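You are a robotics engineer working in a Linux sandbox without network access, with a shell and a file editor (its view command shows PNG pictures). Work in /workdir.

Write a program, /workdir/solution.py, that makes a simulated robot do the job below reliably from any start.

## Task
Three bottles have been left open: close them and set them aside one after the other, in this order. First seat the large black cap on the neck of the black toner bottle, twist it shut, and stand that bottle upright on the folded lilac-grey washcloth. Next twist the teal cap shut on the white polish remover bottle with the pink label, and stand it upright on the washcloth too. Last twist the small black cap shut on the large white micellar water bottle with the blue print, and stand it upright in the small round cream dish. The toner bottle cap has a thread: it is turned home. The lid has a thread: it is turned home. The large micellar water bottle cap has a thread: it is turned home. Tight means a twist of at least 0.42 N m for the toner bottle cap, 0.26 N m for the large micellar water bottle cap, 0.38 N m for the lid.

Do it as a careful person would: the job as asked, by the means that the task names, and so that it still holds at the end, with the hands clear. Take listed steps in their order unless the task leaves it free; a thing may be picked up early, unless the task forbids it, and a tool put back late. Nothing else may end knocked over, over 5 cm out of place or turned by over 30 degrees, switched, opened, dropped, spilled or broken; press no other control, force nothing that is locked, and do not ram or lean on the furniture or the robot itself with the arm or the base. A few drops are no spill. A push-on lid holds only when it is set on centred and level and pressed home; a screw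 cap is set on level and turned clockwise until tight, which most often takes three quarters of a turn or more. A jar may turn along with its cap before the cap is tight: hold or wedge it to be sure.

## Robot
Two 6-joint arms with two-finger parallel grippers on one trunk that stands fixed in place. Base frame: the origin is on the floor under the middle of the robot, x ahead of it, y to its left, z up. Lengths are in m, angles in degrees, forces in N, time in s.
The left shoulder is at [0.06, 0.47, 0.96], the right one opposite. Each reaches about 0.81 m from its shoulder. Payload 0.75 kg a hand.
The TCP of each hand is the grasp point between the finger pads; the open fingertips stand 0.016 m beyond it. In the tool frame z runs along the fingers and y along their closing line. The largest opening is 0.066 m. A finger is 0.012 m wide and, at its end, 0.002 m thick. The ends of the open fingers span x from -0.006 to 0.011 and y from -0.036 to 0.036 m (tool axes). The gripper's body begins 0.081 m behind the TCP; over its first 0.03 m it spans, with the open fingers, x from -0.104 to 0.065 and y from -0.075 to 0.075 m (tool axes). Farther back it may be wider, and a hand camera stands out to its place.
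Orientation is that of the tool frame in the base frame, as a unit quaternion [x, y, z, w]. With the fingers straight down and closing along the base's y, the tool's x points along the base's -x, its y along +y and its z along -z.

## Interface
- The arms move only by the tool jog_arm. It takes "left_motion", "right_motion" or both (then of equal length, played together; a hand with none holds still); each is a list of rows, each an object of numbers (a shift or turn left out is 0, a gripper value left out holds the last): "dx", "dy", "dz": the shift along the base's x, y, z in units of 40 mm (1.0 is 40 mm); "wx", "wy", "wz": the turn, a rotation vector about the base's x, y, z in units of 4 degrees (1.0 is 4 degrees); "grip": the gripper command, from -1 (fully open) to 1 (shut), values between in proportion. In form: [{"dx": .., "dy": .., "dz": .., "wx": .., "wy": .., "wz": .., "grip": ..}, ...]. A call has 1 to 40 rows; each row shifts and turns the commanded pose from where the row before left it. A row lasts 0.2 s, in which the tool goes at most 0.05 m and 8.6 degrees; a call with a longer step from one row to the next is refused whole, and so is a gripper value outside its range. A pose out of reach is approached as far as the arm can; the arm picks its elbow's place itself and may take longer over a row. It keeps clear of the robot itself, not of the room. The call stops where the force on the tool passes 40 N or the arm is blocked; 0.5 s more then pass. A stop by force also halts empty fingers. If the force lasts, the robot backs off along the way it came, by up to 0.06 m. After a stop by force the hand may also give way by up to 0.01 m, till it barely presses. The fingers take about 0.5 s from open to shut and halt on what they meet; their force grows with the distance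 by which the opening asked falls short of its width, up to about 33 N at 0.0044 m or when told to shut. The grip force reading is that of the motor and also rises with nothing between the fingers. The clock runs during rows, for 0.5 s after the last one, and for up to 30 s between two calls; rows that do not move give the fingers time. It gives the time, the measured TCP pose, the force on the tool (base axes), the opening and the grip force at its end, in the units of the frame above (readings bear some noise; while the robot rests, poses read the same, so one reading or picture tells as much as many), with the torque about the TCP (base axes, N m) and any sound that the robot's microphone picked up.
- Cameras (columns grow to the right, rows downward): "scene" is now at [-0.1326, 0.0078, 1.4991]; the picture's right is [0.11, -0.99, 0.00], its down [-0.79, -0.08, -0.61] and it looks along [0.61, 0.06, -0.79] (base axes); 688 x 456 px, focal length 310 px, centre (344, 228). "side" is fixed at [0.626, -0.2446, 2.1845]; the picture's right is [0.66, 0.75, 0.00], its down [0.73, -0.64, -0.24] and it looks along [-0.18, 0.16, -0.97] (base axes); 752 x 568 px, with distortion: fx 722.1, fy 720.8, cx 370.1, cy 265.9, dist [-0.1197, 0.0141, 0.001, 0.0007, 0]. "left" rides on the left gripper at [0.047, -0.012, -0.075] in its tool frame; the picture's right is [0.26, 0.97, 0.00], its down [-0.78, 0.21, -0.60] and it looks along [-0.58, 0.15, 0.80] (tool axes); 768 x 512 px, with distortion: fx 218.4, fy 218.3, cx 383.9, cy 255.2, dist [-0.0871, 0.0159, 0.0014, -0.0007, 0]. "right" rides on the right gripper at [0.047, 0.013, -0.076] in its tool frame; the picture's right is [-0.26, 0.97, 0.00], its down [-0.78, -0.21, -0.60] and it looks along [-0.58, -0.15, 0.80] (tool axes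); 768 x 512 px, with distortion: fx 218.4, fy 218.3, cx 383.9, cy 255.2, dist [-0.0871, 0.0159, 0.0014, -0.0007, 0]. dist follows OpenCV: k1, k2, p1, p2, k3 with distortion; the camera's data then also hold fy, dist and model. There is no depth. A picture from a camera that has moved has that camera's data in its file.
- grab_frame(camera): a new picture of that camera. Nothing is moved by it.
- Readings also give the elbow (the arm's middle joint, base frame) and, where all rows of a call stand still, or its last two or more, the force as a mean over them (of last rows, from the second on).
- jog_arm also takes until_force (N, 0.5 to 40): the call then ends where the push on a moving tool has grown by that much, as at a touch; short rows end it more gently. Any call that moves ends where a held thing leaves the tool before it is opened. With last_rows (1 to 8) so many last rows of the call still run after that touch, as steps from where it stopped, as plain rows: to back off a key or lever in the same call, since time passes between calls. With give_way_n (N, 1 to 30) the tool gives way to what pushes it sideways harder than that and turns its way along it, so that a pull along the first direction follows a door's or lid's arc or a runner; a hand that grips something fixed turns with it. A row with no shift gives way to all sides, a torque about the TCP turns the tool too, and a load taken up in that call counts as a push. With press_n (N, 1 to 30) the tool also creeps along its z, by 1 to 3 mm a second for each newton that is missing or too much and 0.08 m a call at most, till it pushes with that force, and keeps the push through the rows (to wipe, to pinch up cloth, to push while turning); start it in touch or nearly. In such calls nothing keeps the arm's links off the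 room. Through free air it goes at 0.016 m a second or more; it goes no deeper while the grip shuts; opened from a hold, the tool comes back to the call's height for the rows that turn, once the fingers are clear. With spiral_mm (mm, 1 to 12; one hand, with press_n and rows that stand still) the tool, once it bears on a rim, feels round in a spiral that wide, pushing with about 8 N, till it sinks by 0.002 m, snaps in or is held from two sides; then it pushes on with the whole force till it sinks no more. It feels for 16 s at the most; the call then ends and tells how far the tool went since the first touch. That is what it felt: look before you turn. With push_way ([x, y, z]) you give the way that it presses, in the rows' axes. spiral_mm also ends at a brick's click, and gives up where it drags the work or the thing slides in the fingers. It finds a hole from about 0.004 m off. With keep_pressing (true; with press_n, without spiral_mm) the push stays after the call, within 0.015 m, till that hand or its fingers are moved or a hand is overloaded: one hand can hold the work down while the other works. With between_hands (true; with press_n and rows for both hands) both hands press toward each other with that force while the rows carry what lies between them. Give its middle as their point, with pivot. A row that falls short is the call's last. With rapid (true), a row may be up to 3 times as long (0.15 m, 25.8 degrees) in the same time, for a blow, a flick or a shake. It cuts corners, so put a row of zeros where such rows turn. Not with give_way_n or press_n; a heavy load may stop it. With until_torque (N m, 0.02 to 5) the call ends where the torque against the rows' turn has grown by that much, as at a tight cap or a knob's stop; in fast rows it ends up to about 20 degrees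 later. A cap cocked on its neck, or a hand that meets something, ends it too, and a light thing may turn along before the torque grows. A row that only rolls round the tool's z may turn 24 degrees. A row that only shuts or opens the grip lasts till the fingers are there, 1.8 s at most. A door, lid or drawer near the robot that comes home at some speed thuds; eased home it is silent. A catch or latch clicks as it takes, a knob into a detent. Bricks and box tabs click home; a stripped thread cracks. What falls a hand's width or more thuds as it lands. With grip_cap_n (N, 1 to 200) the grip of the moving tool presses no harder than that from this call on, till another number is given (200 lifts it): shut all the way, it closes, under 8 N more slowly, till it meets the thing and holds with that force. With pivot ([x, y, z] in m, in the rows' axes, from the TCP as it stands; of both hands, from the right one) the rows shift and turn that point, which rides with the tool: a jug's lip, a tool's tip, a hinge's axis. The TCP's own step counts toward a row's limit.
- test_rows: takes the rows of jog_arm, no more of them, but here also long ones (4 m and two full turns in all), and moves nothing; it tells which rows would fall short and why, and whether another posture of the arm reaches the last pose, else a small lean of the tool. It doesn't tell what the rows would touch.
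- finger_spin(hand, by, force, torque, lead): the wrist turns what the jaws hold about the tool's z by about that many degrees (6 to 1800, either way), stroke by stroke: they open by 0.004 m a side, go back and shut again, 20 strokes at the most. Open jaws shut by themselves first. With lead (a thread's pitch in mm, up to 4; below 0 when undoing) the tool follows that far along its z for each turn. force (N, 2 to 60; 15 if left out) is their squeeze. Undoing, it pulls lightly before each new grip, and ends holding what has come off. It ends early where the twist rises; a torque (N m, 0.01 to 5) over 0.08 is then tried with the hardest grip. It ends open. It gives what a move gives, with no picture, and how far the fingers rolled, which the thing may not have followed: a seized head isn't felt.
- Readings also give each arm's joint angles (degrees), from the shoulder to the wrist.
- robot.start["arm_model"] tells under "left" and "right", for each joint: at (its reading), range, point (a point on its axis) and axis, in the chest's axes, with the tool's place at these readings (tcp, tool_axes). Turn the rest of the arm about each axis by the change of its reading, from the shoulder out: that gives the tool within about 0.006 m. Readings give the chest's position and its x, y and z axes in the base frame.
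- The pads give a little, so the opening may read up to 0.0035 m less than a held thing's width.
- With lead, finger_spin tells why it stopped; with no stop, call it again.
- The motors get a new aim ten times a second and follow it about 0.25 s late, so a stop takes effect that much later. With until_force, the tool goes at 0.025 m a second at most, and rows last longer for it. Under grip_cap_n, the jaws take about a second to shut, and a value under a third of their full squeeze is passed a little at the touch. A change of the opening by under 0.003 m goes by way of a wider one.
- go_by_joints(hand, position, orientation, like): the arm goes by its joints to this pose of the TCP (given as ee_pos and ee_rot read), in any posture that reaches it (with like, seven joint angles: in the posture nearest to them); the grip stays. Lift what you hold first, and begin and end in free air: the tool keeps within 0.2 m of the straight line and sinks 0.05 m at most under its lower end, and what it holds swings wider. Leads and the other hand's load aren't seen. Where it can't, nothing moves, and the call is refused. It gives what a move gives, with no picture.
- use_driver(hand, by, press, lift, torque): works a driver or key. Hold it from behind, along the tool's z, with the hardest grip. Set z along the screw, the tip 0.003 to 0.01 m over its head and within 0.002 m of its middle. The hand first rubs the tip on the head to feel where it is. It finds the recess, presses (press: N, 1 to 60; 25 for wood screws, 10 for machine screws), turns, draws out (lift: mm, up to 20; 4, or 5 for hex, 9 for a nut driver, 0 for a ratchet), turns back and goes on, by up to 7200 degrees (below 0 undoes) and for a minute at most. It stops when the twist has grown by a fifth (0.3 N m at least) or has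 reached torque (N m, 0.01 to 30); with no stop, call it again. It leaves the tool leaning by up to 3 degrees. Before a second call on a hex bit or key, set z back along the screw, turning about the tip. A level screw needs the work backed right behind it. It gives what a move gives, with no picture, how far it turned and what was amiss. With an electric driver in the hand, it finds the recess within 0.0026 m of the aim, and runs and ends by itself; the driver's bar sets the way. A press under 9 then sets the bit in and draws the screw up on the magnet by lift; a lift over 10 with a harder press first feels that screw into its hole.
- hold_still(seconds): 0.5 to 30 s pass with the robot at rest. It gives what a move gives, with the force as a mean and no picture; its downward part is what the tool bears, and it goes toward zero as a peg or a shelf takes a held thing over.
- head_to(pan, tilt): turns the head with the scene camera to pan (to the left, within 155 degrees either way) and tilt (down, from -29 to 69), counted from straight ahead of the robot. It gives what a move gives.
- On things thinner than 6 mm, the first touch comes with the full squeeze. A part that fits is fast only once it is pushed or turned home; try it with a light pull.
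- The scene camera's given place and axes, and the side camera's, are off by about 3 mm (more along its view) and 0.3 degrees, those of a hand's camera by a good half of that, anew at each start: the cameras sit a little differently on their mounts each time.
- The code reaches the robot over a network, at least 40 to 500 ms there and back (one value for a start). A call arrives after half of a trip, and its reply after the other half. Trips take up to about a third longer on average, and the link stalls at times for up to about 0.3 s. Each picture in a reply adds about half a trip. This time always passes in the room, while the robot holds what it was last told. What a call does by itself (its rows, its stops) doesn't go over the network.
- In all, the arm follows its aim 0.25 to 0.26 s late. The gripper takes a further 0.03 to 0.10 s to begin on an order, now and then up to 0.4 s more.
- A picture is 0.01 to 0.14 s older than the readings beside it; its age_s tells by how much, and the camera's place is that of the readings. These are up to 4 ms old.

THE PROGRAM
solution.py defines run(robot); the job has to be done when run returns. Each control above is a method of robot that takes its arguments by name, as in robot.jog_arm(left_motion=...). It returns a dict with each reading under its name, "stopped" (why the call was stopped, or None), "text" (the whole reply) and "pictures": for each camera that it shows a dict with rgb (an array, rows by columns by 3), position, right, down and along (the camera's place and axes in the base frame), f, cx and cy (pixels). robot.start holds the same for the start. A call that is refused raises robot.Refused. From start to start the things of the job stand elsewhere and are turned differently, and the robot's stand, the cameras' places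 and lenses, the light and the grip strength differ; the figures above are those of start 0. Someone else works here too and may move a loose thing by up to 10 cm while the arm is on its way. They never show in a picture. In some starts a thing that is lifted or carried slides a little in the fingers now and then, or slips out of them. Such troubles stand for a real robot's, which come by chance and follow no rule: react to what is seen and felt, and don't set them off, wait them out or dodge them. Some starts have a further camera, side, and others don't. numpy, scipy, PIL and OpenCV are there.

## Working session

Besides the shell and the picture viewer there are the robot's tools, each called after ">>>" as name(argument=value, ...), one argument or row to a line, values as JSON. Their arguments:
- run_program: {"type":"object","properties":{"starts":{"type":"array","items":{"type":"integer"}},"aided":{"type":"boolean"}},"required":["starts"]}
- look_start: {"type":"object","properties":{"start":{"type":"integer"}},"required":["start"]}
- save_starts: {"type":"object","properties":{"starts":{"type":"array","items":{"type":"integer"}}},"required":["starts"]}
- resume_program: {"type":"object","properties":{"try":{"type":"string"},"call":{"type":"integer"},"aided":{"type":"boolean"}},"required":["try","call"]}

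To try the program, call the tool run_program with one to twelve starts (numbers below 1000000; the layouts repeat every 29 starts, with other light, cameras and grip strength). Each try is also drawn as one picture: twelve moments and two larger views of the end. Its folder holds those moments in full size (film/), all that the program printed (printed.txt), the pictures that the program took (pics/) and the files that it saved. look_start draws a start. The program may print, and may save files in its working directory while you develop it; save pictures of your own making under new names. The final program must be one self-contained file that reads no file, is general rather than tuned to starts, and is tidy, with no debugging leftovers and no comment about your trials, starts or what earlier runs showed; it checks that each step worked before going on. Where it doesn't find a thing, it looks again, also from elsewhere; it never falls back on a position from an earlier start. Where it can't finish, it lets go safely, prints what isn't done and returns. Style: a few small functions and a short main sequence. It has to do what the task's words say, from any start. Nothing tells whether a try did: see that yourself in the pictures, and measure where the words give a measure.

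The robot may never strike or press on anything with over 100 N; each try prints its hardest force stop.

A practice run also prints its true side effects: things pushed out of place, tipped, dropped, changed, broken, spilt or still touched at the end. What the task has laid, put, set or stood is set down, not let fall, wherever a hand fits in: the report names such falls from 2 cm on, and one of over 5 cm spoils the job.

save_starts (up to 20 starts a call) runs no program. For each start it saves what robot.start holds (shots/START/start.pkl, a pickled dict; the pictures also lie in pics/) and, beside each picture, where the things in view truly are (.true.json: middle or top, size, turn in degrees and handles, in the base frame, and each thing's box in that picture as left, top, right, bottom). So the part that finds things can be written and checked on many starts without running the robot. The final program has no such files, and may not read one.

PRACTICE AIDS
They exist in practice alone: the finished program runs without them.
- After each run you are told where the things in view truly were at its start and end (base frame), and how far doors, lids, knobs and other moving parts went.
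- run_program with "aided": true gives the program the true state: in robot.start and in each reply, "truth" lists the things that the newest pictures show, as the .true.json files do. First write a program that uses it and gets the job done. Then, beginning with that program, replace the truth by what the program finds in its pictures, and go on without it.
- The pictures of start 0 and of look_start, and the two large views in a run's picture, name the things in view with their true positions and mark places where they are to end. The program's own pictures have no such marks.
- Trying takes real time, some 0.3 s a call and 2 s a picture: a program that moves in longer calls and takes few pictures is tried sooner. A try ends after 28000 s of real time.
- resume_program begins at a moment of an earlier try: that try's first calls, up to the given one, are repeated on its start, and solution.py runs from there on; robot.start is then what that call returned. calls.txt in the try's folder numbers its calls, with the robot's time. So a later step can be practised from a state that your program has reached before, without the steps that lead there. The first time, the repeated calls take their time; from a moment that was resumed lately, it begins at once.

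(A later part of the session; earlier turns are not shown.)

```bash
cd /workdir && cat src/70_steps.py; cat dev/debug.py; cat r.py
```

```text
def get_ready(world):
    """Clear the head's view, turn the left hand sideways, and find the counter."""
    world.robot.head_to(pan=-5, tilt=50)
    world.right.park()
    if not world.left.lean:
        world.left.move([0.33, 0.4, 1.1], roll=0, step=0.04)
        world.left.turn_sideways(PARKED["left"])
    view = world.picture("scene")
    world.counter = Counter(view)
    world.find([view], PLAIN_TO_SEE)


def survey(world):
    """Look over the counter, and search afresh for each thing that is not where it was."""
    views = [world.picture("scene")]
    world.cloth.find(views[0], world.counter)
    seen = world.update(views[0])
    for viewpoints in VIEWPOINTS:
        for *place, roll in viewpoints:
            world.right.move(world.counter.corner + world.counter.axes @ [*place, 0.25], 0, roll * DEG, step=0.04)
            views.append(world.picture("right"))
            seen |= world.update(views[-1])
        world.known = [thing for thing in world.known if thing in seen]
        world.find(views, 0)
        seen |= set(world.known)
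        if not world.missing():
            return
    raise Trouble("not found: " + ", ".join(thing.name for thing in world.missing()))


def reach_for(world, arm, thing, lean, roll):
    """Bring the fingers close round the thing, watching it on the way."""
    arm.busy_with = thing
    for stage in range(len(arm.way_in(thing)) - 1):
        arm.move(arm.way_in(thing)[stage], lean, roll)
        world.confirm(thing, arm.side, "right", "scene")
    arm.settle(arm.way_in(thing)[-2])
    world.confirm(thing, arm.side, "right", "scene")
    arm.settle(arm.way_in(thing)[-1])
    arm.grip(2 * thing.radius + 0.005)


def hold(world, bottle):
    """Grip the bottle from the side with the left hand."""
    reach_for(world, world.left, bottle, SIDE_LEAN, 0)
    world.left.clasp()


def pick_up(world, thing):
    """Grip the thing from above with the right hand, whose fingers centre it."""
    left, lean, roll = top_grip(world.right, thing, world.besides(thing))
    if left < 0:
        raise Trouble(f"there is no room to grip the {thing.name}")
    reach_for(world, world.right, thing, lean, roll)
    across = world.right.axes[:, 1]
    thing.pose[:3] += across * (across @ (world.right.tcp - thing.at(thing.grip_height)))
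    world.attach(world.right, thing)
    world.right.clasp()


def let_go(arm):
    """Open the hand and draw it back."""
    arm.relax()
    arm.grip(arm.opening + 0.005, arm.opening + 0.011, FULL_OPENING)
    for point in arm.way_out(arm.tcp):
        arm.move(point)
    arm.busy_with = None


def carry(world, arm, goal):
    """Carry the held thing to just above goal, and watch on the way how it sits in the fingers."""
    thing = arm.busy_with
    roll = top_grip(arm, thing.moved(goal), world.known, arm.lean)[2] if arm is world.right else 0
    corners = np.c_[route(world, arm, goal, roll), np.linspace(arm.roll, roll, 3)]
    for start, end in zip(corners[[0, 0, 0, 1]], corners[[0, 0, 1, 2]]):
        for *foot, rolled in np.linspace(start, end, int(length((end - start)[:3]) / 0.12) + 2)[1:]:
            if length(foot - thing.foot) > 0.005:
                arm.move(arm.tcp + foot - thing.foot, roll=rolled, step=0.012)
                arm.check_grip()
                world.inspect(thing)


def set_down(world, arm, place):
    """Lower the held thing on to a place until it bears there, and let go."""
    thing = arm.busy_with
    tcp = arm.tcp + place - thing.foot
    arm.settle([*tcp[:2], arm.tcp[2]], 0.003)
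    arm.settle(tcp + 0.006 * Z, 0.0025)
    for _ in range(3):
        height = arm.tcp[2]
        arm.press()
        if height - arm.tcp[2] < 0.02:
            break
    world.carried()
    world.note(thing, [*thing.foot[:2], place[2]])
    let_go(arm)


def bring(world, thing, place):
    """Move a thing with the right hand, unless it stands at the place already."""
    if length(place - thing.foot) > 0:
        pick_up(world, thing)
        carry(world, world.right, place)
        set_down(world, world.right, place)
        world.confirm(thing, "right", "scene")


def fetch_cap(world, bottle, cap):
    """Pick up the cap and hold it high beside the neck, where the camera sees both."""
    right = world.right
    pick_up(world, cap)
    right.move([*right.tcp[:2], TRAVEL_HEIGHT])
    beside = bottle.foot - 0.03 * right.outward(bottle.foot)
    right.move([*beside[:2], TRAVEL_HEIGHT], roll=FIRST_ROLL)
    right.check_grip()
    world.confirm(bottle, "right", "scene")


def way_to_neck(world, bottle, cap):
    """The way from the held cap's edge to the bottle's mouth. It points up once the cap is over the neck."""
    world.carried()
    return bottle.at(bottle.mouth) - cap.foot


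def feel_for_neck(world, bottle, cap):
    """Press the cap down; if it stays on the rim, slide it about until it sinks. Tells whether it sits on the thread."""
    for _ in range(2):
        world.right.press(way_to_neck(world, bottle, cap))
    if way_to_neck(world, bottle, cap)[2] < 0.004:
        world.right.press(spiral_mm=4.5)
    world.right.press()
    *aside, depth = way_to_neck(world, bottle, cap)
    return 0.007 < depth < HOME_DEPTH + 0.002 and length(aside) < 0.012


def seat(world, bottle, cap):
    """Set the cap on the neck of the held bottle."""
    right = world.right
    for _ in range(4):
        world.note(bottle, bottle.foot, [0.002, 0.002, 0.0005, DEG, DEG], bottle.axis)
        right.move(right.tcp + way_to_neck(world, bottle, cap) + 0.022 * Z - 0.025 * right.axes[:, 0], step=0.008)
        world.confirm(bottle, "right", "left")
        right.move(right.tcp + way_to_neck(world, bottle, cap) + 0.018 * Z, step=0.008)
        if not world.inspect(cap) or cap.axis[2] < np.cos(6 * DEG):
            raise Trouble(f"the {cap.name} has slipped")
        right.settle(right.tcp + way_to_neck(world, bottle, cap) + 0.005 * Z)
        if feel_for_neck(world, bottle, cap):
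            return
        right.move(right.tcp + (way_to_neck(world, bottle, cap)[2] + 0.022) * Z, step=0.008)
    raise Trouble(f"the {cap.name} did not go over the neck")


def tighten(arm, cap, twist):
    """Turn the cap clockwise until it takes the twist. If it jams early or never takes it, turn it off again."""
    first, reached = arm.roll, 0
    arm.spin(ROLL_LIMIT - first, press_n=LIGHT_PUSH, until_torque=0.15)
    if arm.roll - first > np.pi:
        for _ in range(min(12, int((ROLL_LIMIT - arm.roll) / (4 * DEG)))):
            arm.spin(4 * DEG)
            reached = max(reached, arm.twist - WRIST_FRICTION)
            if reached > twist + TWIST_MARGIN:
                break
    if reached < twist:
        arm.spin(-ROLL_LIMIT - arm.roll)
        raise Trouble(f"the {cap.name} did not screw home")


def close(world, bottle, cap, twist):
    """Close the bottle. The left hand keeps hold of it."""
    fetch_cap(world, bottle, cap)
    hold(world, bottle)
    seat(world, bottle, cap)
    tighten(world.right, cap, twist)
    world.join(bottle, cap)
    let_go(world.right)


def stand(world, bottle, spot):
    """Stand the closed bottle, which the left hand holds, at its spot."""
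    world.attach(world.left, bottle)
    carry(world, world.left, world.destination(spot))
    if spot == "dish":
        world.confirm(world.things[spot], "scene", "right")
    elif world.cloth.find(world.picture("scene"), world.counter):
        raise Trouble("the washcloth has been moved")
    set_down(world, world.left, world.destination(spot))


def work_on(world, bottle, cap, twist, spot):
    """Close one bottle, if it is still open, and set it aside."""
    bottle, cap = world.things[bottle], world.things.get(cap)
    if cap:
        bring(world, cap, pick_place(world, cap, bottle))
    bring(world, bottle, work_place(world, bottle, cap))
    if cap:
        close(world, bottle, cap, twist)
    world.right.park()
    if not cap:
        hold(world, bottle)
    stand(world, bottle, spot)


def put_away(world, arm):
    """Set down on the counter what the hand carries. If that is gone, or stands already, just let go."""
    thing = arm.busy_with
    if thing in world.riding and arm.opening > 0.01 and arm.squeeze > FIRM_GRIP:
        arm.held_opening = arm.opening
        if not world.inspect(thing) or abs(thing.foot[2] - COUNTER_HEIGHT) > 0.003:
            place = free_place(world, arm)
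            if length((place - thing.foot)[:2]) > 0.01:
                carry(world, arm, place)
            return set_down(world, arm, place)
    if thing in world.riding:
        world.forget(thing)
    let_go(arm)


def free_hands(world):
    """Empty the hands and park them."""
    if world.left.busy_with and world.right.busy_with in world.riding:
        world.right.move(world.right.way_out(world.right.tcp)[0], step=0.008)
    for arm in (world.left, world.right):
        if arm.busy_with:
            put_away(world, arm)
        arm.park()


def is_done(world, bottle, cap, twist, spot):
    return cap not in world.things and length(world.things[bottle].foot - world.destination(spot)) < 0.03


def next_round(world, steps):
    """Take stock, leave in steps what is still to do, and do the first of them."""
    if not world.counter:
        get_ready(world)
    free_hands(world)
    survey(world)
    steps[:] = [step for step in JOB if not is_done(world, *step)]
    if steps:
        work_on(world, *steps[0])


def attempt(action, world, *more):
    try:
        action(world, *more)
    except (Trouble, world.robot.Refused) as trouble:
        print("Trouble:", trouble)


def run(robot):
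    world, steps = World(robot), list(JOB)
    for _ in range(ROUNDS):
        if steps:
            attempt(next_round, world, steps)
    attempt(free_hands, world)
    for bottle, cap, *_ in steps:
        print(f"Not done: the {bottle} is", "not closed" if cap in world.things else "closed, but was not seen at its place")


# ---- development only ----
import pickle, functools, traceback
np.set_printoptions(precision=4, suppress=True, linewidth=220)
TRUE_NAME={"toner bottle":"toner bottle","polish remover bottle":"polish remover bottle","micellar water bottle":"large micellar water bottle","dish":"trinket dish","large black cap":"toner bottle cap","teal cap":"lid","small black cap":"large micellar water bottle cap"}
EXTRA=False; VIEWS=[]; TRUTH={}; LOG=[]; NCALL=[0]; LOGF=open('log.txt','w',buffering=1)
def say(*a): print(*a,file=LOGF)
def mm(v): return (np.asarray(v)*1e3).round(1)
class Spy:
    def __init__(s,robot): s.r=robot; s.start=robot.start; s.Refused=robot.Refused; s.take(robot.start)
    def take(s,r):
        for t in r.get('truth',[]):
            o=TRUTH.get(t['name']); TRUTH[t['name']]=dict(t,n=NCALL[0])
            if 'left_ee_pos' in r: s.hands=[np.array(r[h+'_ee_pos']) for h in ('left','right')]
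            if o and 'centre' in t and length(np.subtract(t['centre'],o['centre']))>0.005 and min(length(h-t['centre']) for h in s.hands)>0.1: say(f'#{NCALL[0]} MOVED',t['name'],o['centre'],f"(#{o['n']})",t['centre'],t.get('tilt'))
    def __getattr__(s,name):
        def call(**k):
            r=getattr(s.r,name)(**k); NCALL[0]+=1; s.take(r)
            if name=='grab_frame': return r
            h=k.get('hand') or ('left' if 'left_motion' in k else 'right')
            opts=' '.join(f"{a[0].upper()}{len(b)}{'g' if 'grip' in b[0] else ''}" if 'motion' in a else f'{a}={b}' for a,b in k.items() if a not in('hand','position','orientation','like'))
            extra=[l for l in r['text'].split('\n') if l.split(':')[0] not in s.start and 'joints allow' not in l and 'mean force' not in l and 'stops so far' not in l]
            say(f"#{NCALL[0]} {r['t']:.0f}s {name if name!='jog_arm' else ''}{opts} p",r[h+'_ee_pos'],'F',r[h+'_ft_force'],'T',r[h+'_torque'],'o',r[h+'_opening'],r[h+'_finger_force'],'q',r[h+'_joint angles'][4:],*extra,*(['STOP',r['stopped']] if r['stopped'] else []))
            return r
        return call
def error_of(t):
    T=TRUTH.get(TRUE_NAME[t.name])
    if not T: return ''
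    return f"err{mm(t.at(T['size'][2]/2)-T['centre'])} yaw {T['yaw']:.0f} tilt {T['tilt']} z{T['foot_top_z']}"+('' if T['n']>=NCALL[0] else f" (at #{T['n']})")
def draw(view,things,tag=''):
    im=(view.image*(.75+.25*view.free[...,None])).astype(np.uint8); im=cv2.resize(im,None,fx=2,fy=2,interpolation=cv2.INTER_CUBIC)
    for t in things:
        for u in view.contour(t,things)[1]:
            cv2.circle(im,tuple(np.round((u*2+.5)*16).astype(int).tolist()),8,(0,255,0),-1,cv2.LINE_AA,4)
    cv2.imwrite(f'fit_{NCALL[0]:03d}_{view.camera}{tag}.jpg',im[:,:,::-1],[1,80])
_update=World.update
def update(self,view,*a,**k):
    arm=self.arms.get(view.camera); p0=arm.tcp if arm else view.eye; R0=view.axes
    r=_update(self,view,*a,**k); self.last_view=view; m=self.matches
    say(f'#{NCALL[0]} LOOK',view.camera,'shift',mm((arm.tcp if arm else view.eye)-p0),Rotation.from_matrix(view.axes@R0.T).as_rotvec(degrees=True).round(1),' '.join(f'{t.name[:3]}={v:.2f}' for t,v in m.items()),*(((arm.joint_error/DEG).round(1),mm(arm.mount_error)) if arm else ()))
    draw(view,self.known+self.carried())
    record(self,view)
    return r
def record(self,view):
    VIEWS.append(dict(n=NCALL[0],cam=view.camera,eye=view.eye,axes=view.axes,focal=view.focal,centre=view.centre,dist=view.dist,img=cv2.imencode('.png',view.image.astype(np.uint8),[16,1])[1],free=cv2.imencode('.png',view.free)[1],known=copy.deepcopy(self.known),carried=copy.deepcopy(self.carried()),truth=dict(TRUTH),tcp={k:(a.tcp,a.axes,a.opening) for k,a in self.arms.items()}))
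World.update=update
_inspect=World.inspect
def inspect(self,thing,*a):
    ok=_inspect(self,thing,*a); arm,f,ax=self.riding[thing]; o=self.known+self.carried()
    say('  HELD',thing.name,ok,f'{self.last_view.match(thing,o):.2f}',mm(f),ax.round(3),'foot',thing.foot,error_of(thing)); draw(self.last_view,o)
    if arm is self.left and EXTRA:
        v=self.picture('left'); record(self,v); draw(v,o)
    return ok
World.inspect=inspect
_follow=Arm.follow
def follow(self,path,touching=False):
    q0=self.angles.copy(); c0=self.command.copy(); _follow(self,path)
    LOG.append((NCALL[0],self.side,q0,c0,np.array(path),self.angles.copy(),touching,self.opening))
    say('     miss',mm(self.tcp-chain(self.side,path[-1]+self.joint_error)[0]),((self.angles-path[-1])/DEG).round(2))
Arm.follow=follow
_search=search
def search(views,counter,thing,others):
    r=_search(views,counter,thing,others); say('  SEARCH',thing.name,len(views),round(r[0],3),r[1],error_of(thing.moved(r[1])))
    if len(views)>1: pickle.dump(([{k:(v.astype(np.uint8) if k=='image' else v) for k,v in w.__dict__.items() if k!='directions'} for w in views],counter.__dict__),open(f'views_{NCALL[0]:03d}.pkl','wb'))
    return r
LOST=[]
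def save_world(w):
    d=dict(state=w.state,cov=w.covariance,arms={k:{x:(y.name if isinstance(y,Thing) else y) for x,y in a.__dict__.items() if x not in('robot','other','joint_error')} for k,a in w.arms.items()},things={k:{x:y for x,y in t.__dict__.items() if x!='pose'} for k,t in w.things.items()},known=[t.name for t in w.known],riding={t.name:(r[0].side,*r[1:]) for t,r in w.riding.items()},counter=w.counter.__dict__,cloth=w.cloth and w.cloth.__dict__)
    pickle.dump(d,open(f'world_{NCALL[0]:03d}.pkl','wb'))
def load_world(robot,path):
    d=pickle.load(open(path,'rb')); w=World(robot); w.state[:]=d['state']; w.covariance=d['cov']
    w.things={k:w.things[k] for k in d['things']}
    for k,v in d['things'].items(): w.things[k].__dict__.update(v)
    for k,v in d['arms'].items(): w.arms[k].__dict__.update(v); w.arms[k].busy_with=w.things.get(v['busy_with'])
    w.known=[w.things[k] for k in d['known']]; w.riding={w.things[k]:(w.arms[r[0]],*r[1:]) for k,r in d['riding'].items()}
    w.counter=Counter.__new__(Counter); w.counter.__dict__.update(d['counter']); w.cloth=Cloth.__new__(Cloth); w.cloth.__dict__.update(d['cloth'] or {})
    return w
def traced(f):
    @functools.wraps(f)
    def g(*a,**k):
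        ts=[x for x in a if isinstance(x,Thing)] or [x.busy_with for x in a if isinstance(x,Arm) and x.busy_with]
        say(f'>> {f.__name__} #{NCALL[0]}',*[t.name for t in ts])
        if f.__name__ in ('seat','stand','work_on','free_hands'): save_world(a[0])
        try: r=f(*a,**k)
        except Trouble as e:
            say(f'!! {f.__name__} #{NCALL[0]}',e)
            if f.__name__=='survey':
                LOST.append(1)
                if len(LOST)>1: raise RuntimeError('lost')
            raise
        say(f'<< {f.__name__} #{NCALL[0]}','' if r is None else str(r).replace('\n',''),*[f'| {t.name[:3]} {t.foot} {error_of(t)}' for t in ts])
        return r
    return g
for _n in 'survey hold pick_up let_go set_down carry bring fetch_cap seat tighten stand work_place route find_cloth free_hands put_away work_on feel_for_neck close pick_place free_place'.split():
    if _n in globals(): globals()[_n]=traced(globals()[_n])
_run=run
def run(robot):
    try: _run(Spy(robot))
    except Exception: say(traceback.format_exc()); print('CRASH',traceback.format_exc()[-150:])
    pickle.dump([dict(v,known=[t.__dict__ for t in v['known']],carried=[t.__dict__ for t in v['carried']]) for v in VIEWS],open('looks.pkl','wb'))
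    pickle.dump(LOG,open('moves.pkl','wb'))
# compact report of runs: python3 r.py RUN
import sys,glob,re,os
for d in sorted(glob.glob(f'runs/{sys.argv[1]}*')):
    L=open(d+'/log.txt').read().split('\n'); out=[]; cur=None; tw=[]; seat=''
    for l in L:
        if l.startswith('>> feel_for_neck'): cur='f'; seat+=' '
        if l.startswith('<< feel_for_neck'): cur=None; seat+='+' if ' True' in l else '-'
        if cur=='f' and 'spiral_mm' in l: seat+='S'
        if l.startswith('>> tighten'): cur='t'; tw=[]
        m=re.search(r'T \[[^,]*, [^,]*, ([^\]]*)\] o \S+ (\S+) q \[[^,]*, [^,]*, ([^\]]*)\]',l)
        if cur=='t' and m: tw.append(tuple(map(float,m.groups())))
        if cur=='t' and l[:10] in('<< tighten','!! tighten'):
            cur=None; out.append(f"[{seat.strip()}] {tw[0][2]:.0f}>{tw[-1][2]:.0f} n{len(tw)} T{max(t[0] for t in tw):.2f} g{tw[-1][1]:.0f}"); seat=''
    print(os.path.basename(d),' | '.join(out),seat)
    p=open(d+'/printed.txt').read().strip() if os.path.exists(d+'/printed.txt') else ''
    for l in L:
        if l.startswith('!! work_on') or l.startswith('!! survey') or l.startswith('!! free_h') or 'MOVED' in l or 'heard' in l or ('STOP' in l and 'torque grew' not in l and 'spiral' not in l) or ('HELD' in l and 'False' in l): print('    ',re.sub(r' p \[.* q \[[^]]*\]','',re.sub(' +',' ',l))[:170])
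    if 'Not done' in p or 'CRASH' in p: print('    ',p[-300:])
```

>>> run_program(
  starts=[123,124,125,126,127,128,129,130,131,132,133,134],
  aided=true,
)

```text
start 123: the program ran to its end; ended at 509 s after 297 calls; force stops 0; side effects: none; picture: runs/032_start123/film.png
truly, at the start (base frame, m): toner bottle middle [0.317, -0.17, 0.898], turned -88.0 degrees; washcloth middle [0.554, 0.141, 0.825], its own corners [[0.618, 0.286, 0.823], [0.403, 0.107, 0.823], [0.405, 0.1, 0.829], [0.62, 0.28, 0.829]], 53% lying open; polish remover bottle middle [0.448, -0.25, 0.886], turned 40.0 degrees; large micellar water bottle middle [0.473, -0.334, 0.887], turned -110.0 degrees; trinket dish middle [0.415, -0.047, 0.837], turned -61.0 degrees; door knob middle [0.534, -0.626, 0.977], turned to -0.0 degrees (shut 0.0, open 50.0); large micellar water bottle cap middle [0.361, -0.106, 0.829], turned -135.0 degrees; toner bottle cap middle [0.269, -0.113, 0.84], turned -135.0 degrees; lid middle [0.311, -0.071, 0.829], turned -135.0 degrees
truly, at the end (base frame, m): toner bottle middle [0.598, 0.173, 0.906], turned -45.0 degrees; washcloth middle [0.554, 0.141, 0.825], its own corners [[0.618, 0.286, 0.823], [0.404, 0.107, 0.823], [0.406, 0.101, 0.829], [0.62, 0.28, 0.829]], 52% lying open; polish remover bottle middle [0.542, 0.126, 0.895], turned 60.0 degrees; large micellar water bottle middle [0.416, -0.049, 0.892], turned -74.0 degrees; trinket dish middle [0.415, -0.047, 0.837], turned -61.0 degrees; toner bottle cap middle [0.599, 0.173, 0.99], turned 116.0 degrees; lid middle [0.542, 0.126, 0.956], turned -135.0 degrees; large micellar water bottle cap middle [0.416, -0.049, 0.954], turned 113.0 degrees; door knob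 middle [0.534, -0.626, 0.977], turned to -0.0 degrees (shut 0.0, open 50.0); fitness watch middle [0.657, 0.835, 0.829], turned -75.0 degrees
truly, parts that move: door knob turns from 0 (shut) to 50 (open) degrees: -0 at the start, -0 to -0 on the way, -0 at the end; cold tap turns from 0 (shut) to 120 (open) degrees: 0 at the start, 0 to 0 on the way, 0 at the end; hot tap turns from 0 (shut) to 120 (open) degrees: 0 at the start, 0 to 0 on the way, 0 at the end; floss box lid turns from 0 (shut) to 110 (open) degrees: -0 at the start, -0 to -0 on the way, -0 at the end; latch bolt slides from 0 (shut) to 13 (open) mm: -0 at the start, -0 to -0 on the way, -0 at the end

start 124: the program ran to its end; ended at 716 s after 352 calls; force stops 0; side effects: none; picture: runs/032_start124/film.png
truly, at the start (base frame, m): toner bottle middle [0.395, -0.177, 0.898], turned 46.0 degrees; washcloth middle [0.589, 0.177, 0.825], its own corners [[0.654, 0.322, 0.823], [0.438, 0.142, 0.823], [0.441, 0.136, 0.829], [0.656, 0.316, 0.829]], 53% lying open; polish remover bottle middle [0.505, -0.167, 0.886], turned -95.0 degrees; large micellar water bottle middle [0.482, -0.274, 0.887], turned 37.0 degrees; trinket dish middle [0.473, -0.012, 0.837], turned 143.0 degrees; toner bottle cap middle [0.304, -0.078, 0.84], turned -135.0 degrees; lid middle [0.346, -0.035, 0.829], turned -135.0 degrees; large micellar water bottle cap middle [0.396, -0.071, 0.829], turned -135.0 degrees; door knob middle [0.57, -0.591, 0.977], turned to -0.0 degrees (shut 0.0, open 50.0)
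truly, at the end (base frame, m): toner bottle middle [0.63, 0.205, 0.906], turned 78.0 degrees; washcloth middle [0.59, 0.177, 0.825], its own corners [[0.654, 0.322, 0.823], [0.439, 0.142, 0.823], [0.441, 0.136, 0.829], [0.656, 0.316, 0.829]], 52% lying open; polish remover bottle middle [0.563, 0.149, 0.895], turned -57.0 degrees; large micellar water bottle middle [0.476, -0.011, 0.892], turned 68.0 degrees; trinket dish middle [0.473, -0.012, 0.837], turned 143.0 degrees; toner bottle cap middle [0.63, 0.205, 0.99], turned 126.0 degrees; lid middle [0.563, 0.149, 0.956], turned 85.0 degrees; door knob middle [0.57, -0.591, 0.977], turned to -0.0 degrees (shut 0.0, open 50.0); large micellar water bottle cap middle [0.476, -0.011, 0.954], turned 118.0 degrees
truly, parts that move: door knob turns from 0 (shut) to 50 (open) degrees: -0 at the start, -0 to -0 on the way, -0 at the end; cold tap turns from 0 (shut) to 120 (open) degrees: 0 at the start, 0 to 0 on the way, 0 at the end; hot tap turns from 0 (shut) to 120 (open) degrees: 0 at the start, 0 to 0 on the way, 0 at the end; floss box lid turns from 0 (shut) to 110 (open) degrees: -0 at the start, -0 to -0 on the way, -0 at the end; latch bolt slides from 0 (shut) to 13 (open) mm: -0 at the start, -0 to -0 on the way, -0 at the end
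Trouble: the left hand has no firm hold of the polish remover bottle

start 125: the program ran to its end; ended at 523 s after 316 calls; force stops 0; side effects: none; picture: runs/032_start125/film.png
truly, at the start (base frame, m): toner bottle middle [0.386, -0.181, 0.898], turned 59.0 degrees; washcloth middle [0.589, 0.177, 0.825], its own corners [[0.654, 0.322, 0.823], [0.438, 0.142, 0.823], [0.441, 0.136, 0.829], [0.656, 0.316, 0.829]], 53% lying open; polish remover bottle middle [0.479, -0.222, 0.886], turned 139.0 degrees; large micellar water bottle middle [0.521, -0.292, 0.887], turned -108.0 degrees; trinket dish middle [0.465, -0.008, 0.837], turned 164.0 degrees; toner bottle cap middle [0.304, -0.078, 0.84], turned -135.0 degrees; lid middle [0.346, -0.035, 0.829], turned -135.0 degrees; large micellar water bottle cap middle [0.396, -0.071, 0.829], turned -135.0 degrees
truly, at the end (base frame, m): toner bottle middle [0.634, 0.202, 0.906], turned 98.0 degrees; washcloth middle [0.589, 0.177, 0.825], its own corners [[0.654, 0.322, 0.823], [0.439, 0.142, 0.823], [0.441, 0.136, 0.829], [0.656, 0.316, 0.829]], 53% lying open; polish remover bottle middle [0.567, 0.152, 0.895], turned -132.0 degrees; large micellar water bottle middle [0.464, -0.008, 0.892], turned -79.0 degrees; trinket dish middle [0.465, -0.008, 0.837], turned 164.0 degrees; toner bottle cap middle [0.634, 0.202, 0.99], turned 136.0 degrees; lid middle [0.566, 0.152, 0.956], turned 84.0 degrees; door knob middle [0.57, -0.591, 0.977], turned to -0.0 degrees (shut 0.0, open 50.0); large micellar water bottle cap middle [0.464, -0.008, 0.954], turned 83.0 degrees
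truly, parts that move: door knob turns from 0 (shut) to 50 (open) degrees: -0 at the start, -0 to -0 on the way, -0 at the end; cold tap turns from 0 (shut) to 120 (open) degrees: 0 at the start, 0 to 0 on the way, 0 at the end; hot tap turns from 0 (shut) to 120 (open) degrees: 0 at the start, 0 to 0 on the way, 0 at the end; floss box lid turns from 0 (shut) to 110 (open) degrees: -0 at the start, -0 to -0 on the way, -0 at the end

start 126: the program ran to its end; ended at 494 s after 287 calls; force stops 0; side effects: none; picture: runs/032_start126/film.png
truly, at the start (base frame, m): toner bottle middle [0.336, -0.187, 0.898], turned -135.0 degrees; washcloth middle [0.554, 0.141, 0.825], its own corners [[0.618, 0.286, 0.823], [0.403, 0.107, 0.823], [0.405, 0.1, 0.829], [0.62, 0.28, 0.829]], 53% lying open; polish remover bottle middle [0.462, -0.245, 0.886], turned 59.0 degrees; large micellar water bottle middle [0.503, -0.349, 0.887], turned 140.0 degrees; trinket dish middle [0.396, -0.02, 0.837], turned -48.0 degrees; toner bottle cap middle [0.269, -0.113, 0.84], turned -135.0 degrees; large micellar water bottle cap middle [0.361, -0.106, 0.829], turned -135.0 degrees; lid middle [0.311, -0.071, 0.829], turned -135.0 degrees
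truly, at the end (base frame, m): toner bottle middle [0.602, 0.176, 0.906], turned -99.0 degrees; washcloth middle [0.554, 0.141, 0.825], its own corners [[0.618, 0.286, 0.823], [0.403, 0.107, 0.823], [0.406, 0.101, 0.829], [0.62, 0.28, 0.829]], 52% lying open; polish remover bottle middle [0.537, 0.122, 0.895], turned 106.0 degrees; large micellar water bottle middle [0.397, -0.024, 0.892], turned 179.0 degrees; trinket dish middle [0.396, -0.02, 0.837], turned -48.0 degrees; toner bottle cap middle [0.602, 0.177, 0.99], turned 104.0 degrees; lid middle [0.538, 0.122, 0.956], turned -152.0 degrees; large micellar water bottle cap middle [0.397, -0.024, 0.954], turned 118.0 degrees; door knob middle [0.534, -0.626, 0.977], turned to -0.0 degrees (shut 0.0, open 50.0); fitness watch middle [0.657, 0.835, 0.829], turned -75.0 degrees
truly, parts that move: door knob turns from 0 (shut) to 50 (open) degrees: -0 at the start, -0 to -0 on the way, -0 at the end; cold tap turns from 0 (shut) to 120 (open) degrees: 0 at the start, 0 to 0 on the way, 0 at the end; hot tap turns from 0 (shut) to 120 (open) degrees: 0 at the start, 0 to 0 on the way, 0 at the end; floss box lid turns from 0 (shut) to 110 (open) degrees: -0 at the start, -0 to -0 on the way, -0 at the end

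start 127: the program ran to its end; ended at 636 s after 359 calls; force stops 0; side effects: none; picture: runs/032_start127/film.png
truly, at the start (base frame, m): toner bottle middle [0.342, -0.194, 0.898], turned 55.0 degrees; washcloth middle [0.589, 0.106, 0.825], its own corners [[0.654, 0.251, 0.823], [0.438, 0.071, 0.823], [0.441, 0.065, 0.829], [0.656, 0.245, 0.829]], 53% lying open; polish remover bottle middle [0.486, -0.219, 0.886], turned -38.0 degrees; large micellar water bottle middle [0.512, -0.31, 0.887], turned 100.0 degrees; trinket dish middle [0.472, -0.085, 0.837], turned -138.0 degrees; toner bottle cap middle [0.304, -0.148, 0.84], turned -135.0 degrees; large micellar water bottle cap middle [0.396, -0.141, 0.829], turned -135.0 degrees; lid middle [0.346, -0.106, 0.829], turned -135.0 degrees
truly, at the end (base frame, m): toner bottle middle [0.623, 0.125, 0.906], turned 84.0 degrees; washcloth middle [0.589, 0.106, 0.825], its own corners [[0.654, 0.251, 0.823], [0.438, 0.071, 0.823], [0.441, 0.065, 0.829], [0.656, 0.245, 0.829]], 53% lying open; polish remover bottle middle [0.557, 0.068, 0.895], turned -23.0 degrees; large micellar water bottle middle [0.469, -0.085, 0.892], turned 141.0 degrees; trinket dish middle [0.472, -0.085, 0.837], turned -138.0 degrees; toner bottle cap middle [0.623, 0.126, 0.99], turned 75.0 degrees; large micellar water bottle cap middle [0.469, -0.085, 0.954], turned 172.0 degrees; lid middle [0.556, 0.067, 0.956], turned 170.0 degrees; fitness watch middle [0.693, 0.799, 0.829], turned -75.0 degrees
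truly, parts that move: cold tap turns from 0 (shut) to 120 (open) degrees: 0 at the start, 0 to 0 on the way, 0 at the end; door knob turns from 0 (shut) to 50 (open) degrees: -0 at the start, -0 to -0 on the way, -0 at the end; hot tap turns from 0 (shut) to 120 (open) degrees: 0 at the start, 0 to 0 on the way, 0 at the end; floss box lid turns from 0 (shut) to 110 (open) degrees: -0 at the start, -0 to -0 on the way, -0 at the end
Trouble: the left hand has no firm hold of the polish remover bottle

start 128: the program ran to its end; ended at 513 s after 327 calls; force stops 0; side effects: none; picture: runs/032_start128/film.png
truly, at the start (base frame, m): toner bottle middle [0.407, -0.187, 0.898], turned -135.0 degrees; washcloth middle [0.625, 0.141, 0.825], its own corners [[0.689, 0.286, 0.823], [0.474, 0.107, 0.823], [0.476, 0.1, 0.829], [0.691, 0.28, 0.829]], 53% lying open; polish remover bottle middle [0.511, -0.141, 0.886], turned -137.0 degrees; large micellar water bottle middle [0.544, -0.296, 0.887], turned -103.0 degrees; trinket dish middle [0.457, -0.008, 0.837], turned -106.0 degrees; toner bottle cap middle [0.339, -0.113, 0.84], turned -135.0 degrees; lid middle [0.382, -0.071, 0.829], turned -135.0 degrees; large micellar water bottle cap middle [0.431, -0.106, 0.829], turned -135.0 degrees
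truly, at the end (base frame, m): toner bottle middle [0.662, 0.179, 0.906], turned -98.0 degrees; washcloth middle [0.625, 0.141, 0.825], its own corners [[0.689, 0.286, 0.823], [0.474, 0.107, 0.823], [0.477, 0.101, 0.829], [0.691, 0.28, 0.829]], 53% lying open; polish remover bottle middle [0.596, 0.119, 0.895], turned -100.0 degrees; large micellar water bottle middle [0.461, -0.008, 0.892], turned -58.0 degrees; trinket dish middle [0.457, -0.009, 0.837], turned -106.0 degrees; toner bottle cap middle [0.663, 0.18, 0.99], turned 97.0 degrees; lid middle [0.595, 0.119, 0.956], turned 134.0 degrees; large micellar water bottle cap middle [0.461, -0.008, 0.954], turned -155.0 degrees
truly, parts that move: door knob turns from 0 (shut) to 50 (open) degrees: -0 at the start, -0 to -0 on the way, -0 at the end; cold tap turns from 0 (shut) to 120 (open) degrees: 0 at the start, 0 to 0 on the way, 0 at the end; hot tap turns from 0 (shut) to 120 (open) degrees: 0 at the start, 0 to 0 on the way, 0 at the end; floss box lid turns from 0 (shut) to 110 (open) degrees: -0 at the start, -0 to -0 on the way, -0 at the end

start 129: the program ran to its end; ended at 504 s after 315 calls; force stops 0; side effects: none; picture: runs/032_start129/film.png
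truly, at the start (base frame, m): toner bottle middle [0.43, -0.143, 0.898], turned -128.0 degrees; washcloth middle [0.66, 0.177, 0.825], its own corners [[0.724, 0.322, 0.823], [0.509, 0.142, 0.823], [0.512, 0.136, 0.829], [0.726, 0.316, 0.829]], 53% lying open; polish remover bottle middle [0.503, -0.12, 0.886], turned -112.0 degrees; large micellar water bottle middle [0.595, -0.268, 0.887], turned 89.0 degrees; trinket dish middle [0.53, -0.004, 0.837], turned -139.0 degrees; toner bottle cap middle [0.375, -0.078, 0.84], turned -135.0 degrees; lid middle [0.417, -0.035, 0.829], turned -135.0 degrees; large micellar water bottle cap middle [0.467, -0.071, 0.829], turned -135.0 degrees
truly, at the end (base frame, m): toner bottle middle [0.7, 0.204, 0.906], turned -100.0 degrees; washcloth middle [0.66, 0.177, 0.825], its own corners [[0.724, 0.322, 0.823], [0.51, 0.142, 0.823], [0.512, 0.136, 0.829], [0.726, 0.316, 0.829]], 52% lying open; polish remover bottle middle [0.641, 0.151, 0.895], turned -82.0 degrees; large micellar water bottle middle [0.529, -0.004, 0.892], turned 119.0 degrees; trinket dish middle [0.53, -0.004, 0.837], turned -139.0 degrees; toner bottle cap middle [0.7, 0.205, 0.99], turned 88.0 degrees; lid middle [0.641, 0.151, 0.956], turned -138.0 degrees
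truly, parts that move: door knob turns from 0 (shut) to 50 (open) degrees: -0 at the start, -0 to -0 on the way, -0 at the end; cold tap turns from 0 (shut) to 120 (open) degrees: 0 at the start, 0 to 0 on the way, 0 at the end; latch bolt slides from 0 (shut) to 13 (open) mm: -0 at the start, -0 to -0 on the way, -0 at the end; hot tap turns from 0 (shut) to 120 (open) degrees: 0 at the start, 0 to 0 on the way, 0 at the end; floss box lid turns from 0 (shut) to 110 (open) degrees: -0 at the start, -0 to -0 on the way, -0 at the end

start 130: the program ran to its end; ended at 572 s after 318 calls; force stops 0; side effects: none; picture: runs/032_start130/film.png
truly, at the start (base frame, m): toner bottle middle [0.351, -0.221, 0.898], turned 145.0 degrees; washcloth middle [0.589, 0.106, 0.825], its own corners [[0.654, 0.251, 0.823], [0.438, 0.071, 0.823], [0.441, 0.065, 0.829], [0.656, 0.245, 0.829]], 53% lying open; polish remover bottle middle [0.439, -0.206, 0.886], turned 106.0 degrees; large micellar water bottle middle [0.474, -0.327, 0.887], turned -75.0 degrees; trinket dish middle [0.45, -0.044, 0.837], turned -45.0 degrees; lid middle [0.347, -0.106, 0.829], turned -135.0 degrees; toner bottle cap middle [0.304, -0.148, 0.84], turned -135.0 degrees; large micellar water bottle cap middle [0.396, -0.141, 0.829], turned -135.0 degrees
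truly, at the end (base frame, m): toner bottle middle [0.64, 0.137, 0.906], turned 173.0 degrees; washcloth middle [0.59, 0.106, 0.825], its own corners [[0.654, 0.251, 0.823], [0.439, 0.072, 0.823], [0.441, 0.065, 0.829], [0.656, 0.245, 0.829]], 52% lying open; polish remover bottle middle [0.575, 0.084, 0.895], turned 140.0 degrees; large micellar water bottle middle [0.452, -0.046, 0.892], turned -27.0 degrees; trinket dish middle [0.451, -0.045, 0.837], turned -45.0 degrees; toner bottle cap middle [0.64, 0.138, 0.99], turned 68.0 degrees; large micellar water bottle cap middle [0.452, -0.046, 0.954], turned -154.0 degrees; lid middle [0.575, 0.084, 0.956], turned 131.0 degrees; fitness watch middle [0.693, 0.799, 0.829], turned -75.0 degrees
truly, parts that move: cold tap turns from 0 (shut) to 120 (open) degrees: 0 at the start, 0 to 0 on the way, 0 at the end; door knob turns from 0 (shut) to 50 (open) degrees: -0 at the start, -0 to -0 on the way, -0 at the end; hot tap turns from 0 (shut) to 120 (open) degrees: 0 at the start, 0 to 0 on the way, 0 at the end; floss box lid turns from 0 (shut) to 110 (open) degrees: -0 at the start, -0 to -0 on the way, -0 at the end; latch bolt slides from 0 (shut) to 13 (open) mm: -0 at the start, -0 to -0 on the way, -0 at the end

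start 131: the program ran to its end; ended at 467 s after 295 calls; force stops 0; side effects: none; picture: runs/032_start131/film.png
truly, at the start (base frame, m): toner bottle middle [0.363, -0.139, 0.898], turned 133.0 degrees; washcloth middle [0.589, 0.177, 0.825], its own corners [[0.654, 0.322, 0.823], [0.438, 0.142, 0.823], [0.441, 0.136, 0.829], [0.656, 0.316, 0.829]], 53% lying open; polish remover bottle middle [0.464, -0.107, 0.886], turned 128.0 degrees; large micellar water bottle middle [0.49, -0.274, 0.887], turned 41.0 degrees; trinket dish middle [0.462, 0.017, 0.837], turned -139.0 degrees; toner bottle cap middle [0.304, -0.078, 0.84], turned -135.0 degrees; lid middle [0.346, -0.035, 0.829], turned -135.0 degrees; large micellar water bottle cap middle [0.396, -0.071, 0.829], turned -135.0 degrees
truly, at the end (base frame, m): toner bottle middle [0.632, 0.2, 0.906], turned 168.0 degrees; washcloth middle [0.589, 0.177, 0.825], its own corners [[0.654, 0.322, 0.823], [0.439, 0.142, 0.823], [0.441, 0.136, 0.829], [0.656, 0.316, 0.829]], 52% lying open; polish remover bottle middle [0.575, 0.145, 0.895], turned 156.0 degrees; large micellar water bottle middle [0.465, 0.019, 0.892], turned 75.0 degrees; trinket dish middle [0.462, 0.017, 0.837], turned -139.0 degrees; toner bottle cap middle [0.632, 0.201, 0.99], turned 94.0 degrees; lid middle [0.575, 0.146, 0.956], turned 81.0 degrees; door knob middle [0.57, -0.591, 0.977], turned to -0.0 degrees (shut 0.0, open 50.0)
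truly, parts that move: door knob turns from 0 (shut) to 50 (open) degrees: -0 at the start, -0 to -0 on the way, -0 at the end; cold tap turns from 0 (shut) to 120 (open) degrees: 0 at the start, 0 to 0 on the way, 0 at the end; hot tap turns from 0 (shut) to 120 (open) degrees: 0 at the start, 0 to 0 on the way, 0 at the end; floss box lid turns from 0 (shut) to 110 (open) degrees: -0 at the start, -0 to -0 on the way, -0 at the end; latch bolt slides from 0 (shut) to 13 (open) mm: -0 at the start, -0 to -0 on the way, -0 at the end

start 132: the program ran to its end; ended at 629 s after 319 calls; force stops 0; side effects: none; picture: runs/032_start132/film.png
truly, at the start (base frame, m): toner bottle middle [0.419, -0.15, 0.898], turned 113.0 degrees; washcloth middle [0.66, 0.177, 0.825], its own corners [[0.724, 0.322, 0.823], [0.509, 0.142, 0.823], [0.512, 0.136, 0.829], [0.726, 0.316, 0.829]], 53% lying open; polish remover bottle middle [0.508, -0.127, 0.886], turned -164.0 degrees; large micellar water bottle middle [0.566, -0.231, 0.887], turned 49.0 degrees; trinket dish middle [0.537, -0.002, 0.837], turned 93.0 degrees; toner bottle cap middle [0.375, -0.078, 0.84], turned -135.0 degrees; lid middle [0.417, -0.035, 0.829], turned -135.0 degrees; large micellar water bottle cap middle [0.467, -0.071, 0.829], turned -135.0 degrees
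truly, at the end (base frame, m): toner bottle middle [0.702, 0.214, 0.906], turned 148.0 degrees; washcloth middle [0.66, 0.177, 0.825], its own corners [[0.724, 0.322, 0.823], [0.509, 0.142, 0.823], [0.512, 0.136, 0.829], [0.726, 0.316, 0.829]], 53% lying open; polish remover bottle middle [0.636, 0.16, 0.895], turned -125.0 degrees; large micellar water bottle middle [0.537, -0.004, 0.892], turned 75.0 degrees; trinket dish middle [0.537, -0.002, 0.837], turned 93.0 degrees; toner bottle cap middle [0.702, 0.214, 0.99], turned 108.0 degrees; lid middle [0.636, 0.16, 0.956], turned -131.0 degrees
truly, parts that move: door knob turns from 0 (shut) to 50 (open) degrees: -0 at the start, -0 to -0 on the way, -0 at the end; cold tap turns from 0 (shut) to 120 (open) degrees: 0 at the start, 0 to 0 on the way, 0 at the end; latch bolt slides from 0 (shut) to 13 (open) mm: -0 at the start, -0 to -0 on the way, -0 at the end; hot tap turns from 0 (shut) to 120 (open) degrees: 0 at the start, 0 to 0 on the way, 0 at the end; floss box lid turns from 0 (shut) to 110 (open) degrees: -0 at the start, -0 to -0 on the way, -0 at the end

start 133: the program ran to its end; ended at 515 s after 308 calls; force stops 0; side effects: none; picture: runs/032_start133/film.png
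truly, at the start (base frame, m): toner bottle middle [0.33, -0.103, 0.898], turned -82.0 degrees; washcloth middle [0.554, 0.212, 0.825], its own corners [[0.618, 0.357, 0.823], [0.403, 0.177, 0.823], [0.405, 0.171, 0.829], [0.62, 0.351, 0.829]], 53% lying open; polish remover bottle middle [0.457, -0.09, 0.886], turned 139.0 degrees; large micellar water bottle middle [0.472, -0.204, 0.887], turned 59.0 degrees; trinket dish middle [0.422, 0.037, 0.837], turned -45.0 degrees; lid middle [0.311, 0.0, 0.829], turned -135.0 degrees; toner bottle cap middle [0.269, -0.042, 0.84], turned -135.0 degrees; large micellar water bottle cap middle [0.361, -0.035, 0.829], turned -135.0 degrees
truly, at the end (base frame, m): toner bottle middle [0.594, 0.249, 0.906], turned -39.0 degrees; washcloth middle [0.554, 0.212, 0.825], its own corners [[0.618, 0.357, 0.823], [0.403, 0.178, 0.823], [0.406, 0.172, 0.829], [0.62, 0.351, 0.829]], 52% lying open; polish remover bottle middle [0.528, 0.195, 0.895], turned 175.0 degrees; large micellar water bottle middle [0.419, 0.037, 0.892], turned 79.0 degrees; trinket dish middle [0.422, 0.037, 0.837], turned -45.0 degrees; toner bottle cap middle [0.593, 0.249, 0.99], turned 114.0 degrees; lid middle [0.528, 0.195, 0.956], turned 85.0 degrees; door knob middle [0.534, -0.555, 0.977], turned to -0.0 degrees (shut 0.0, open 50.0); room door middle [0.309, -0.781, 1.029], turned to 0.0 degrees (shut 0.0, open 92.0); large micellar water bottle cap middle [0.419, 0.037, 0.954], turned 93.0 degrees
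truly, parts that move: door knob turns from 0 (shut) to 50 (open) degrees: -0 at the start, -0 to -0 on the way, -0 at the end; room door turns from 0 (shut) to 92 (open) degrees: 0 at the start, 0 to 0 on the way, 0 at the end; cold tap turns from 0 (shut) to 120 (open) degrees: 0 at the start, 0 to 0 on the way, 0 at the end; hot tap turns from 0 (shut) to 120 (open) degrees: 0 at the start, 0 to 0 on the way, 0 at the end; floss box lid turns from 0 (shut) to 110 (open) degrees: -0 at the start, -0 to -0 on the way, -0 at the end

start 134: the program ran to its end; ended at 504 s after 312 calls; force stops 0; side effects: none; picture: runs/032_start134/film.png
truly, at the start (base frame, m): toner bottle middle [0.385, -0.159, 0.898], turned -58.0 degrees; washcloth middle [0.589, 0.177, 0.825], its own corners [[0.654, 0.322, 0.823], [0.438, 0.142, 0.823], [0.441, 0.136, 0.829], [0.656, 0.316, 0.829]], 53% lying open; polish remover bottle middle [0.468, -0.124, 0.886], turned -178.0 degrees; large micellar water bottle middle [0.509, -0.263, 0.887], turned 98.0 degrees; trinket dish middle [0.422, 0.039, 0.837], turned -158.0 degrees; toner bottle cap middle [0.304, -0.078, 0.84], turned -135.0 degrees; lid middle [0.346, -0.035, 0.829], turned -135.0 degrees; large micellar water bottle cap middle [0.396, -0.071, 0.829], turned -135.0 degrees
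truly, at the end (base frame, m): toner bottle middle [0.636, 0.209, 0.906], turned -21.0 degrees; washcloth middle [0.59, 0.177, 0.825], its own corners [[0.654, 0.322, 0.823], [0.439, 0.142, 0.823], [0.441, 0.136, 0.829], [0.656, 0.316, 0.829]], 52% lying open; polish remover bottle middle [0.567, 0.146, 0.895], turned -150.0 degrees; large micellar water bottle middle [0.422, 0.036, 0.892], turned 121.0 degrees; trinket dish middle [0.422, 0.039, 0.837], turned -158.0 degrees; toner bottle cap middle [0.636, 0.21, 0.99], turned 122.0 degrees; lid middle [0.566, 0.147, 0.956], turned 170.0 degrees; door knob middle [0.57, -0.591, 0.977], turned to -0.0 degrees (shut 0.0, open 50.0); large micellar water bottle cap middle [0.422, 0.036, 0.954], turned 62.0 degrees
truly, parts that move: door knob turns from 0 (shut) to 50 (open) degrees: -0 at the start, -0 to -0 on the way, -0 at the end; cold tap turns from 0 (shut) to 120 (open) degrees: 0 at the start, 0 to 0 on the way, 0 at the end; hot tap turns from 0 (shut) to 120 (open) degrees: 0 at the start, 0 to 0 on the way, 0 at the end; floss box lid turns from 0 (shut) to 110 (open) degrees: -0 at the start, -0 to -0 on the way, -0 at the end
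```

```bash
cd /workdir && python3 r.py 032
```

```text
032_start123 [+] 101>112 n5 T0.71 g30 | [+] 108>115 n4 T0.66 g30 | [+] 108>116 n4 T0.56 g31 
032_start124 [+] 100>120 n7 T0.70 g33 | [S+] 101>122 n7 T0.62 g33 | [S- +] 104>109 n3 T0.53 g33 
     !! work_on #178 the left hand has no firm hold of the polish remover bottle
032_start125 [+] 103>111 n4 T0.69 g31 | [+] 105>121 n6 T0.71 g31 | [S+] 108>124 n6 T0.54 g31 
032_start126 [+] 102>114 n5 T0.68 g32 | [+] 106>122 n6 T0.65 g33 | [+] 106>111 n3 T0.50 g33 
032_start127 [+] 104>112 n4 T0.71 g33 | [S+] 104>116 n5 T0.61 g32 | [+] 108>117 n4 T0.51 g33 
     !! work_on #193 the left hand has no firm hold of the polish remover bottle
032_start128 [+] 100>113 n5 T0.68 g33 | [S+] 103>114 n5 T0.69 g32 | [S+] 105>110 n3 T0.51 g32 
032_start129 [+] 105>124 n7 T0.74 g33 | [+] 105>112 n4 T0.63 g33 | [S+] 107>115 n4 T0.51 g33 
032_start130 [+] 105>121 n6 T0.65 g33 | [+] 105>125 n7 T0.65 g33 | [S+] 109>113 n3 T0.51 g33 
032_start131 [+] 104>116 n5 T0.67 g33 | [+] 105>124 n7 T0.71 g32 | [S+] 105>110 n3 T0.56 g33 
032_start132 [+] 103>115 n5 T0.69 g30 | [S+] 101>105 n3 T0.62 g30 | [+] 103>107 n3 T0.51 g30 
032_start133 [+] 106>113 n4 T0.65 g33 | [+] 101>126 n8 T0.67 g32 | [S+] 106>115 n4 T0.49 g34 
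032_start134 [+] 104>111 n4 T0.72 g33 | [S+] 100>111 n5 T0.64 g33 | [S+] 106>114 n4 T0.52 g33 
```

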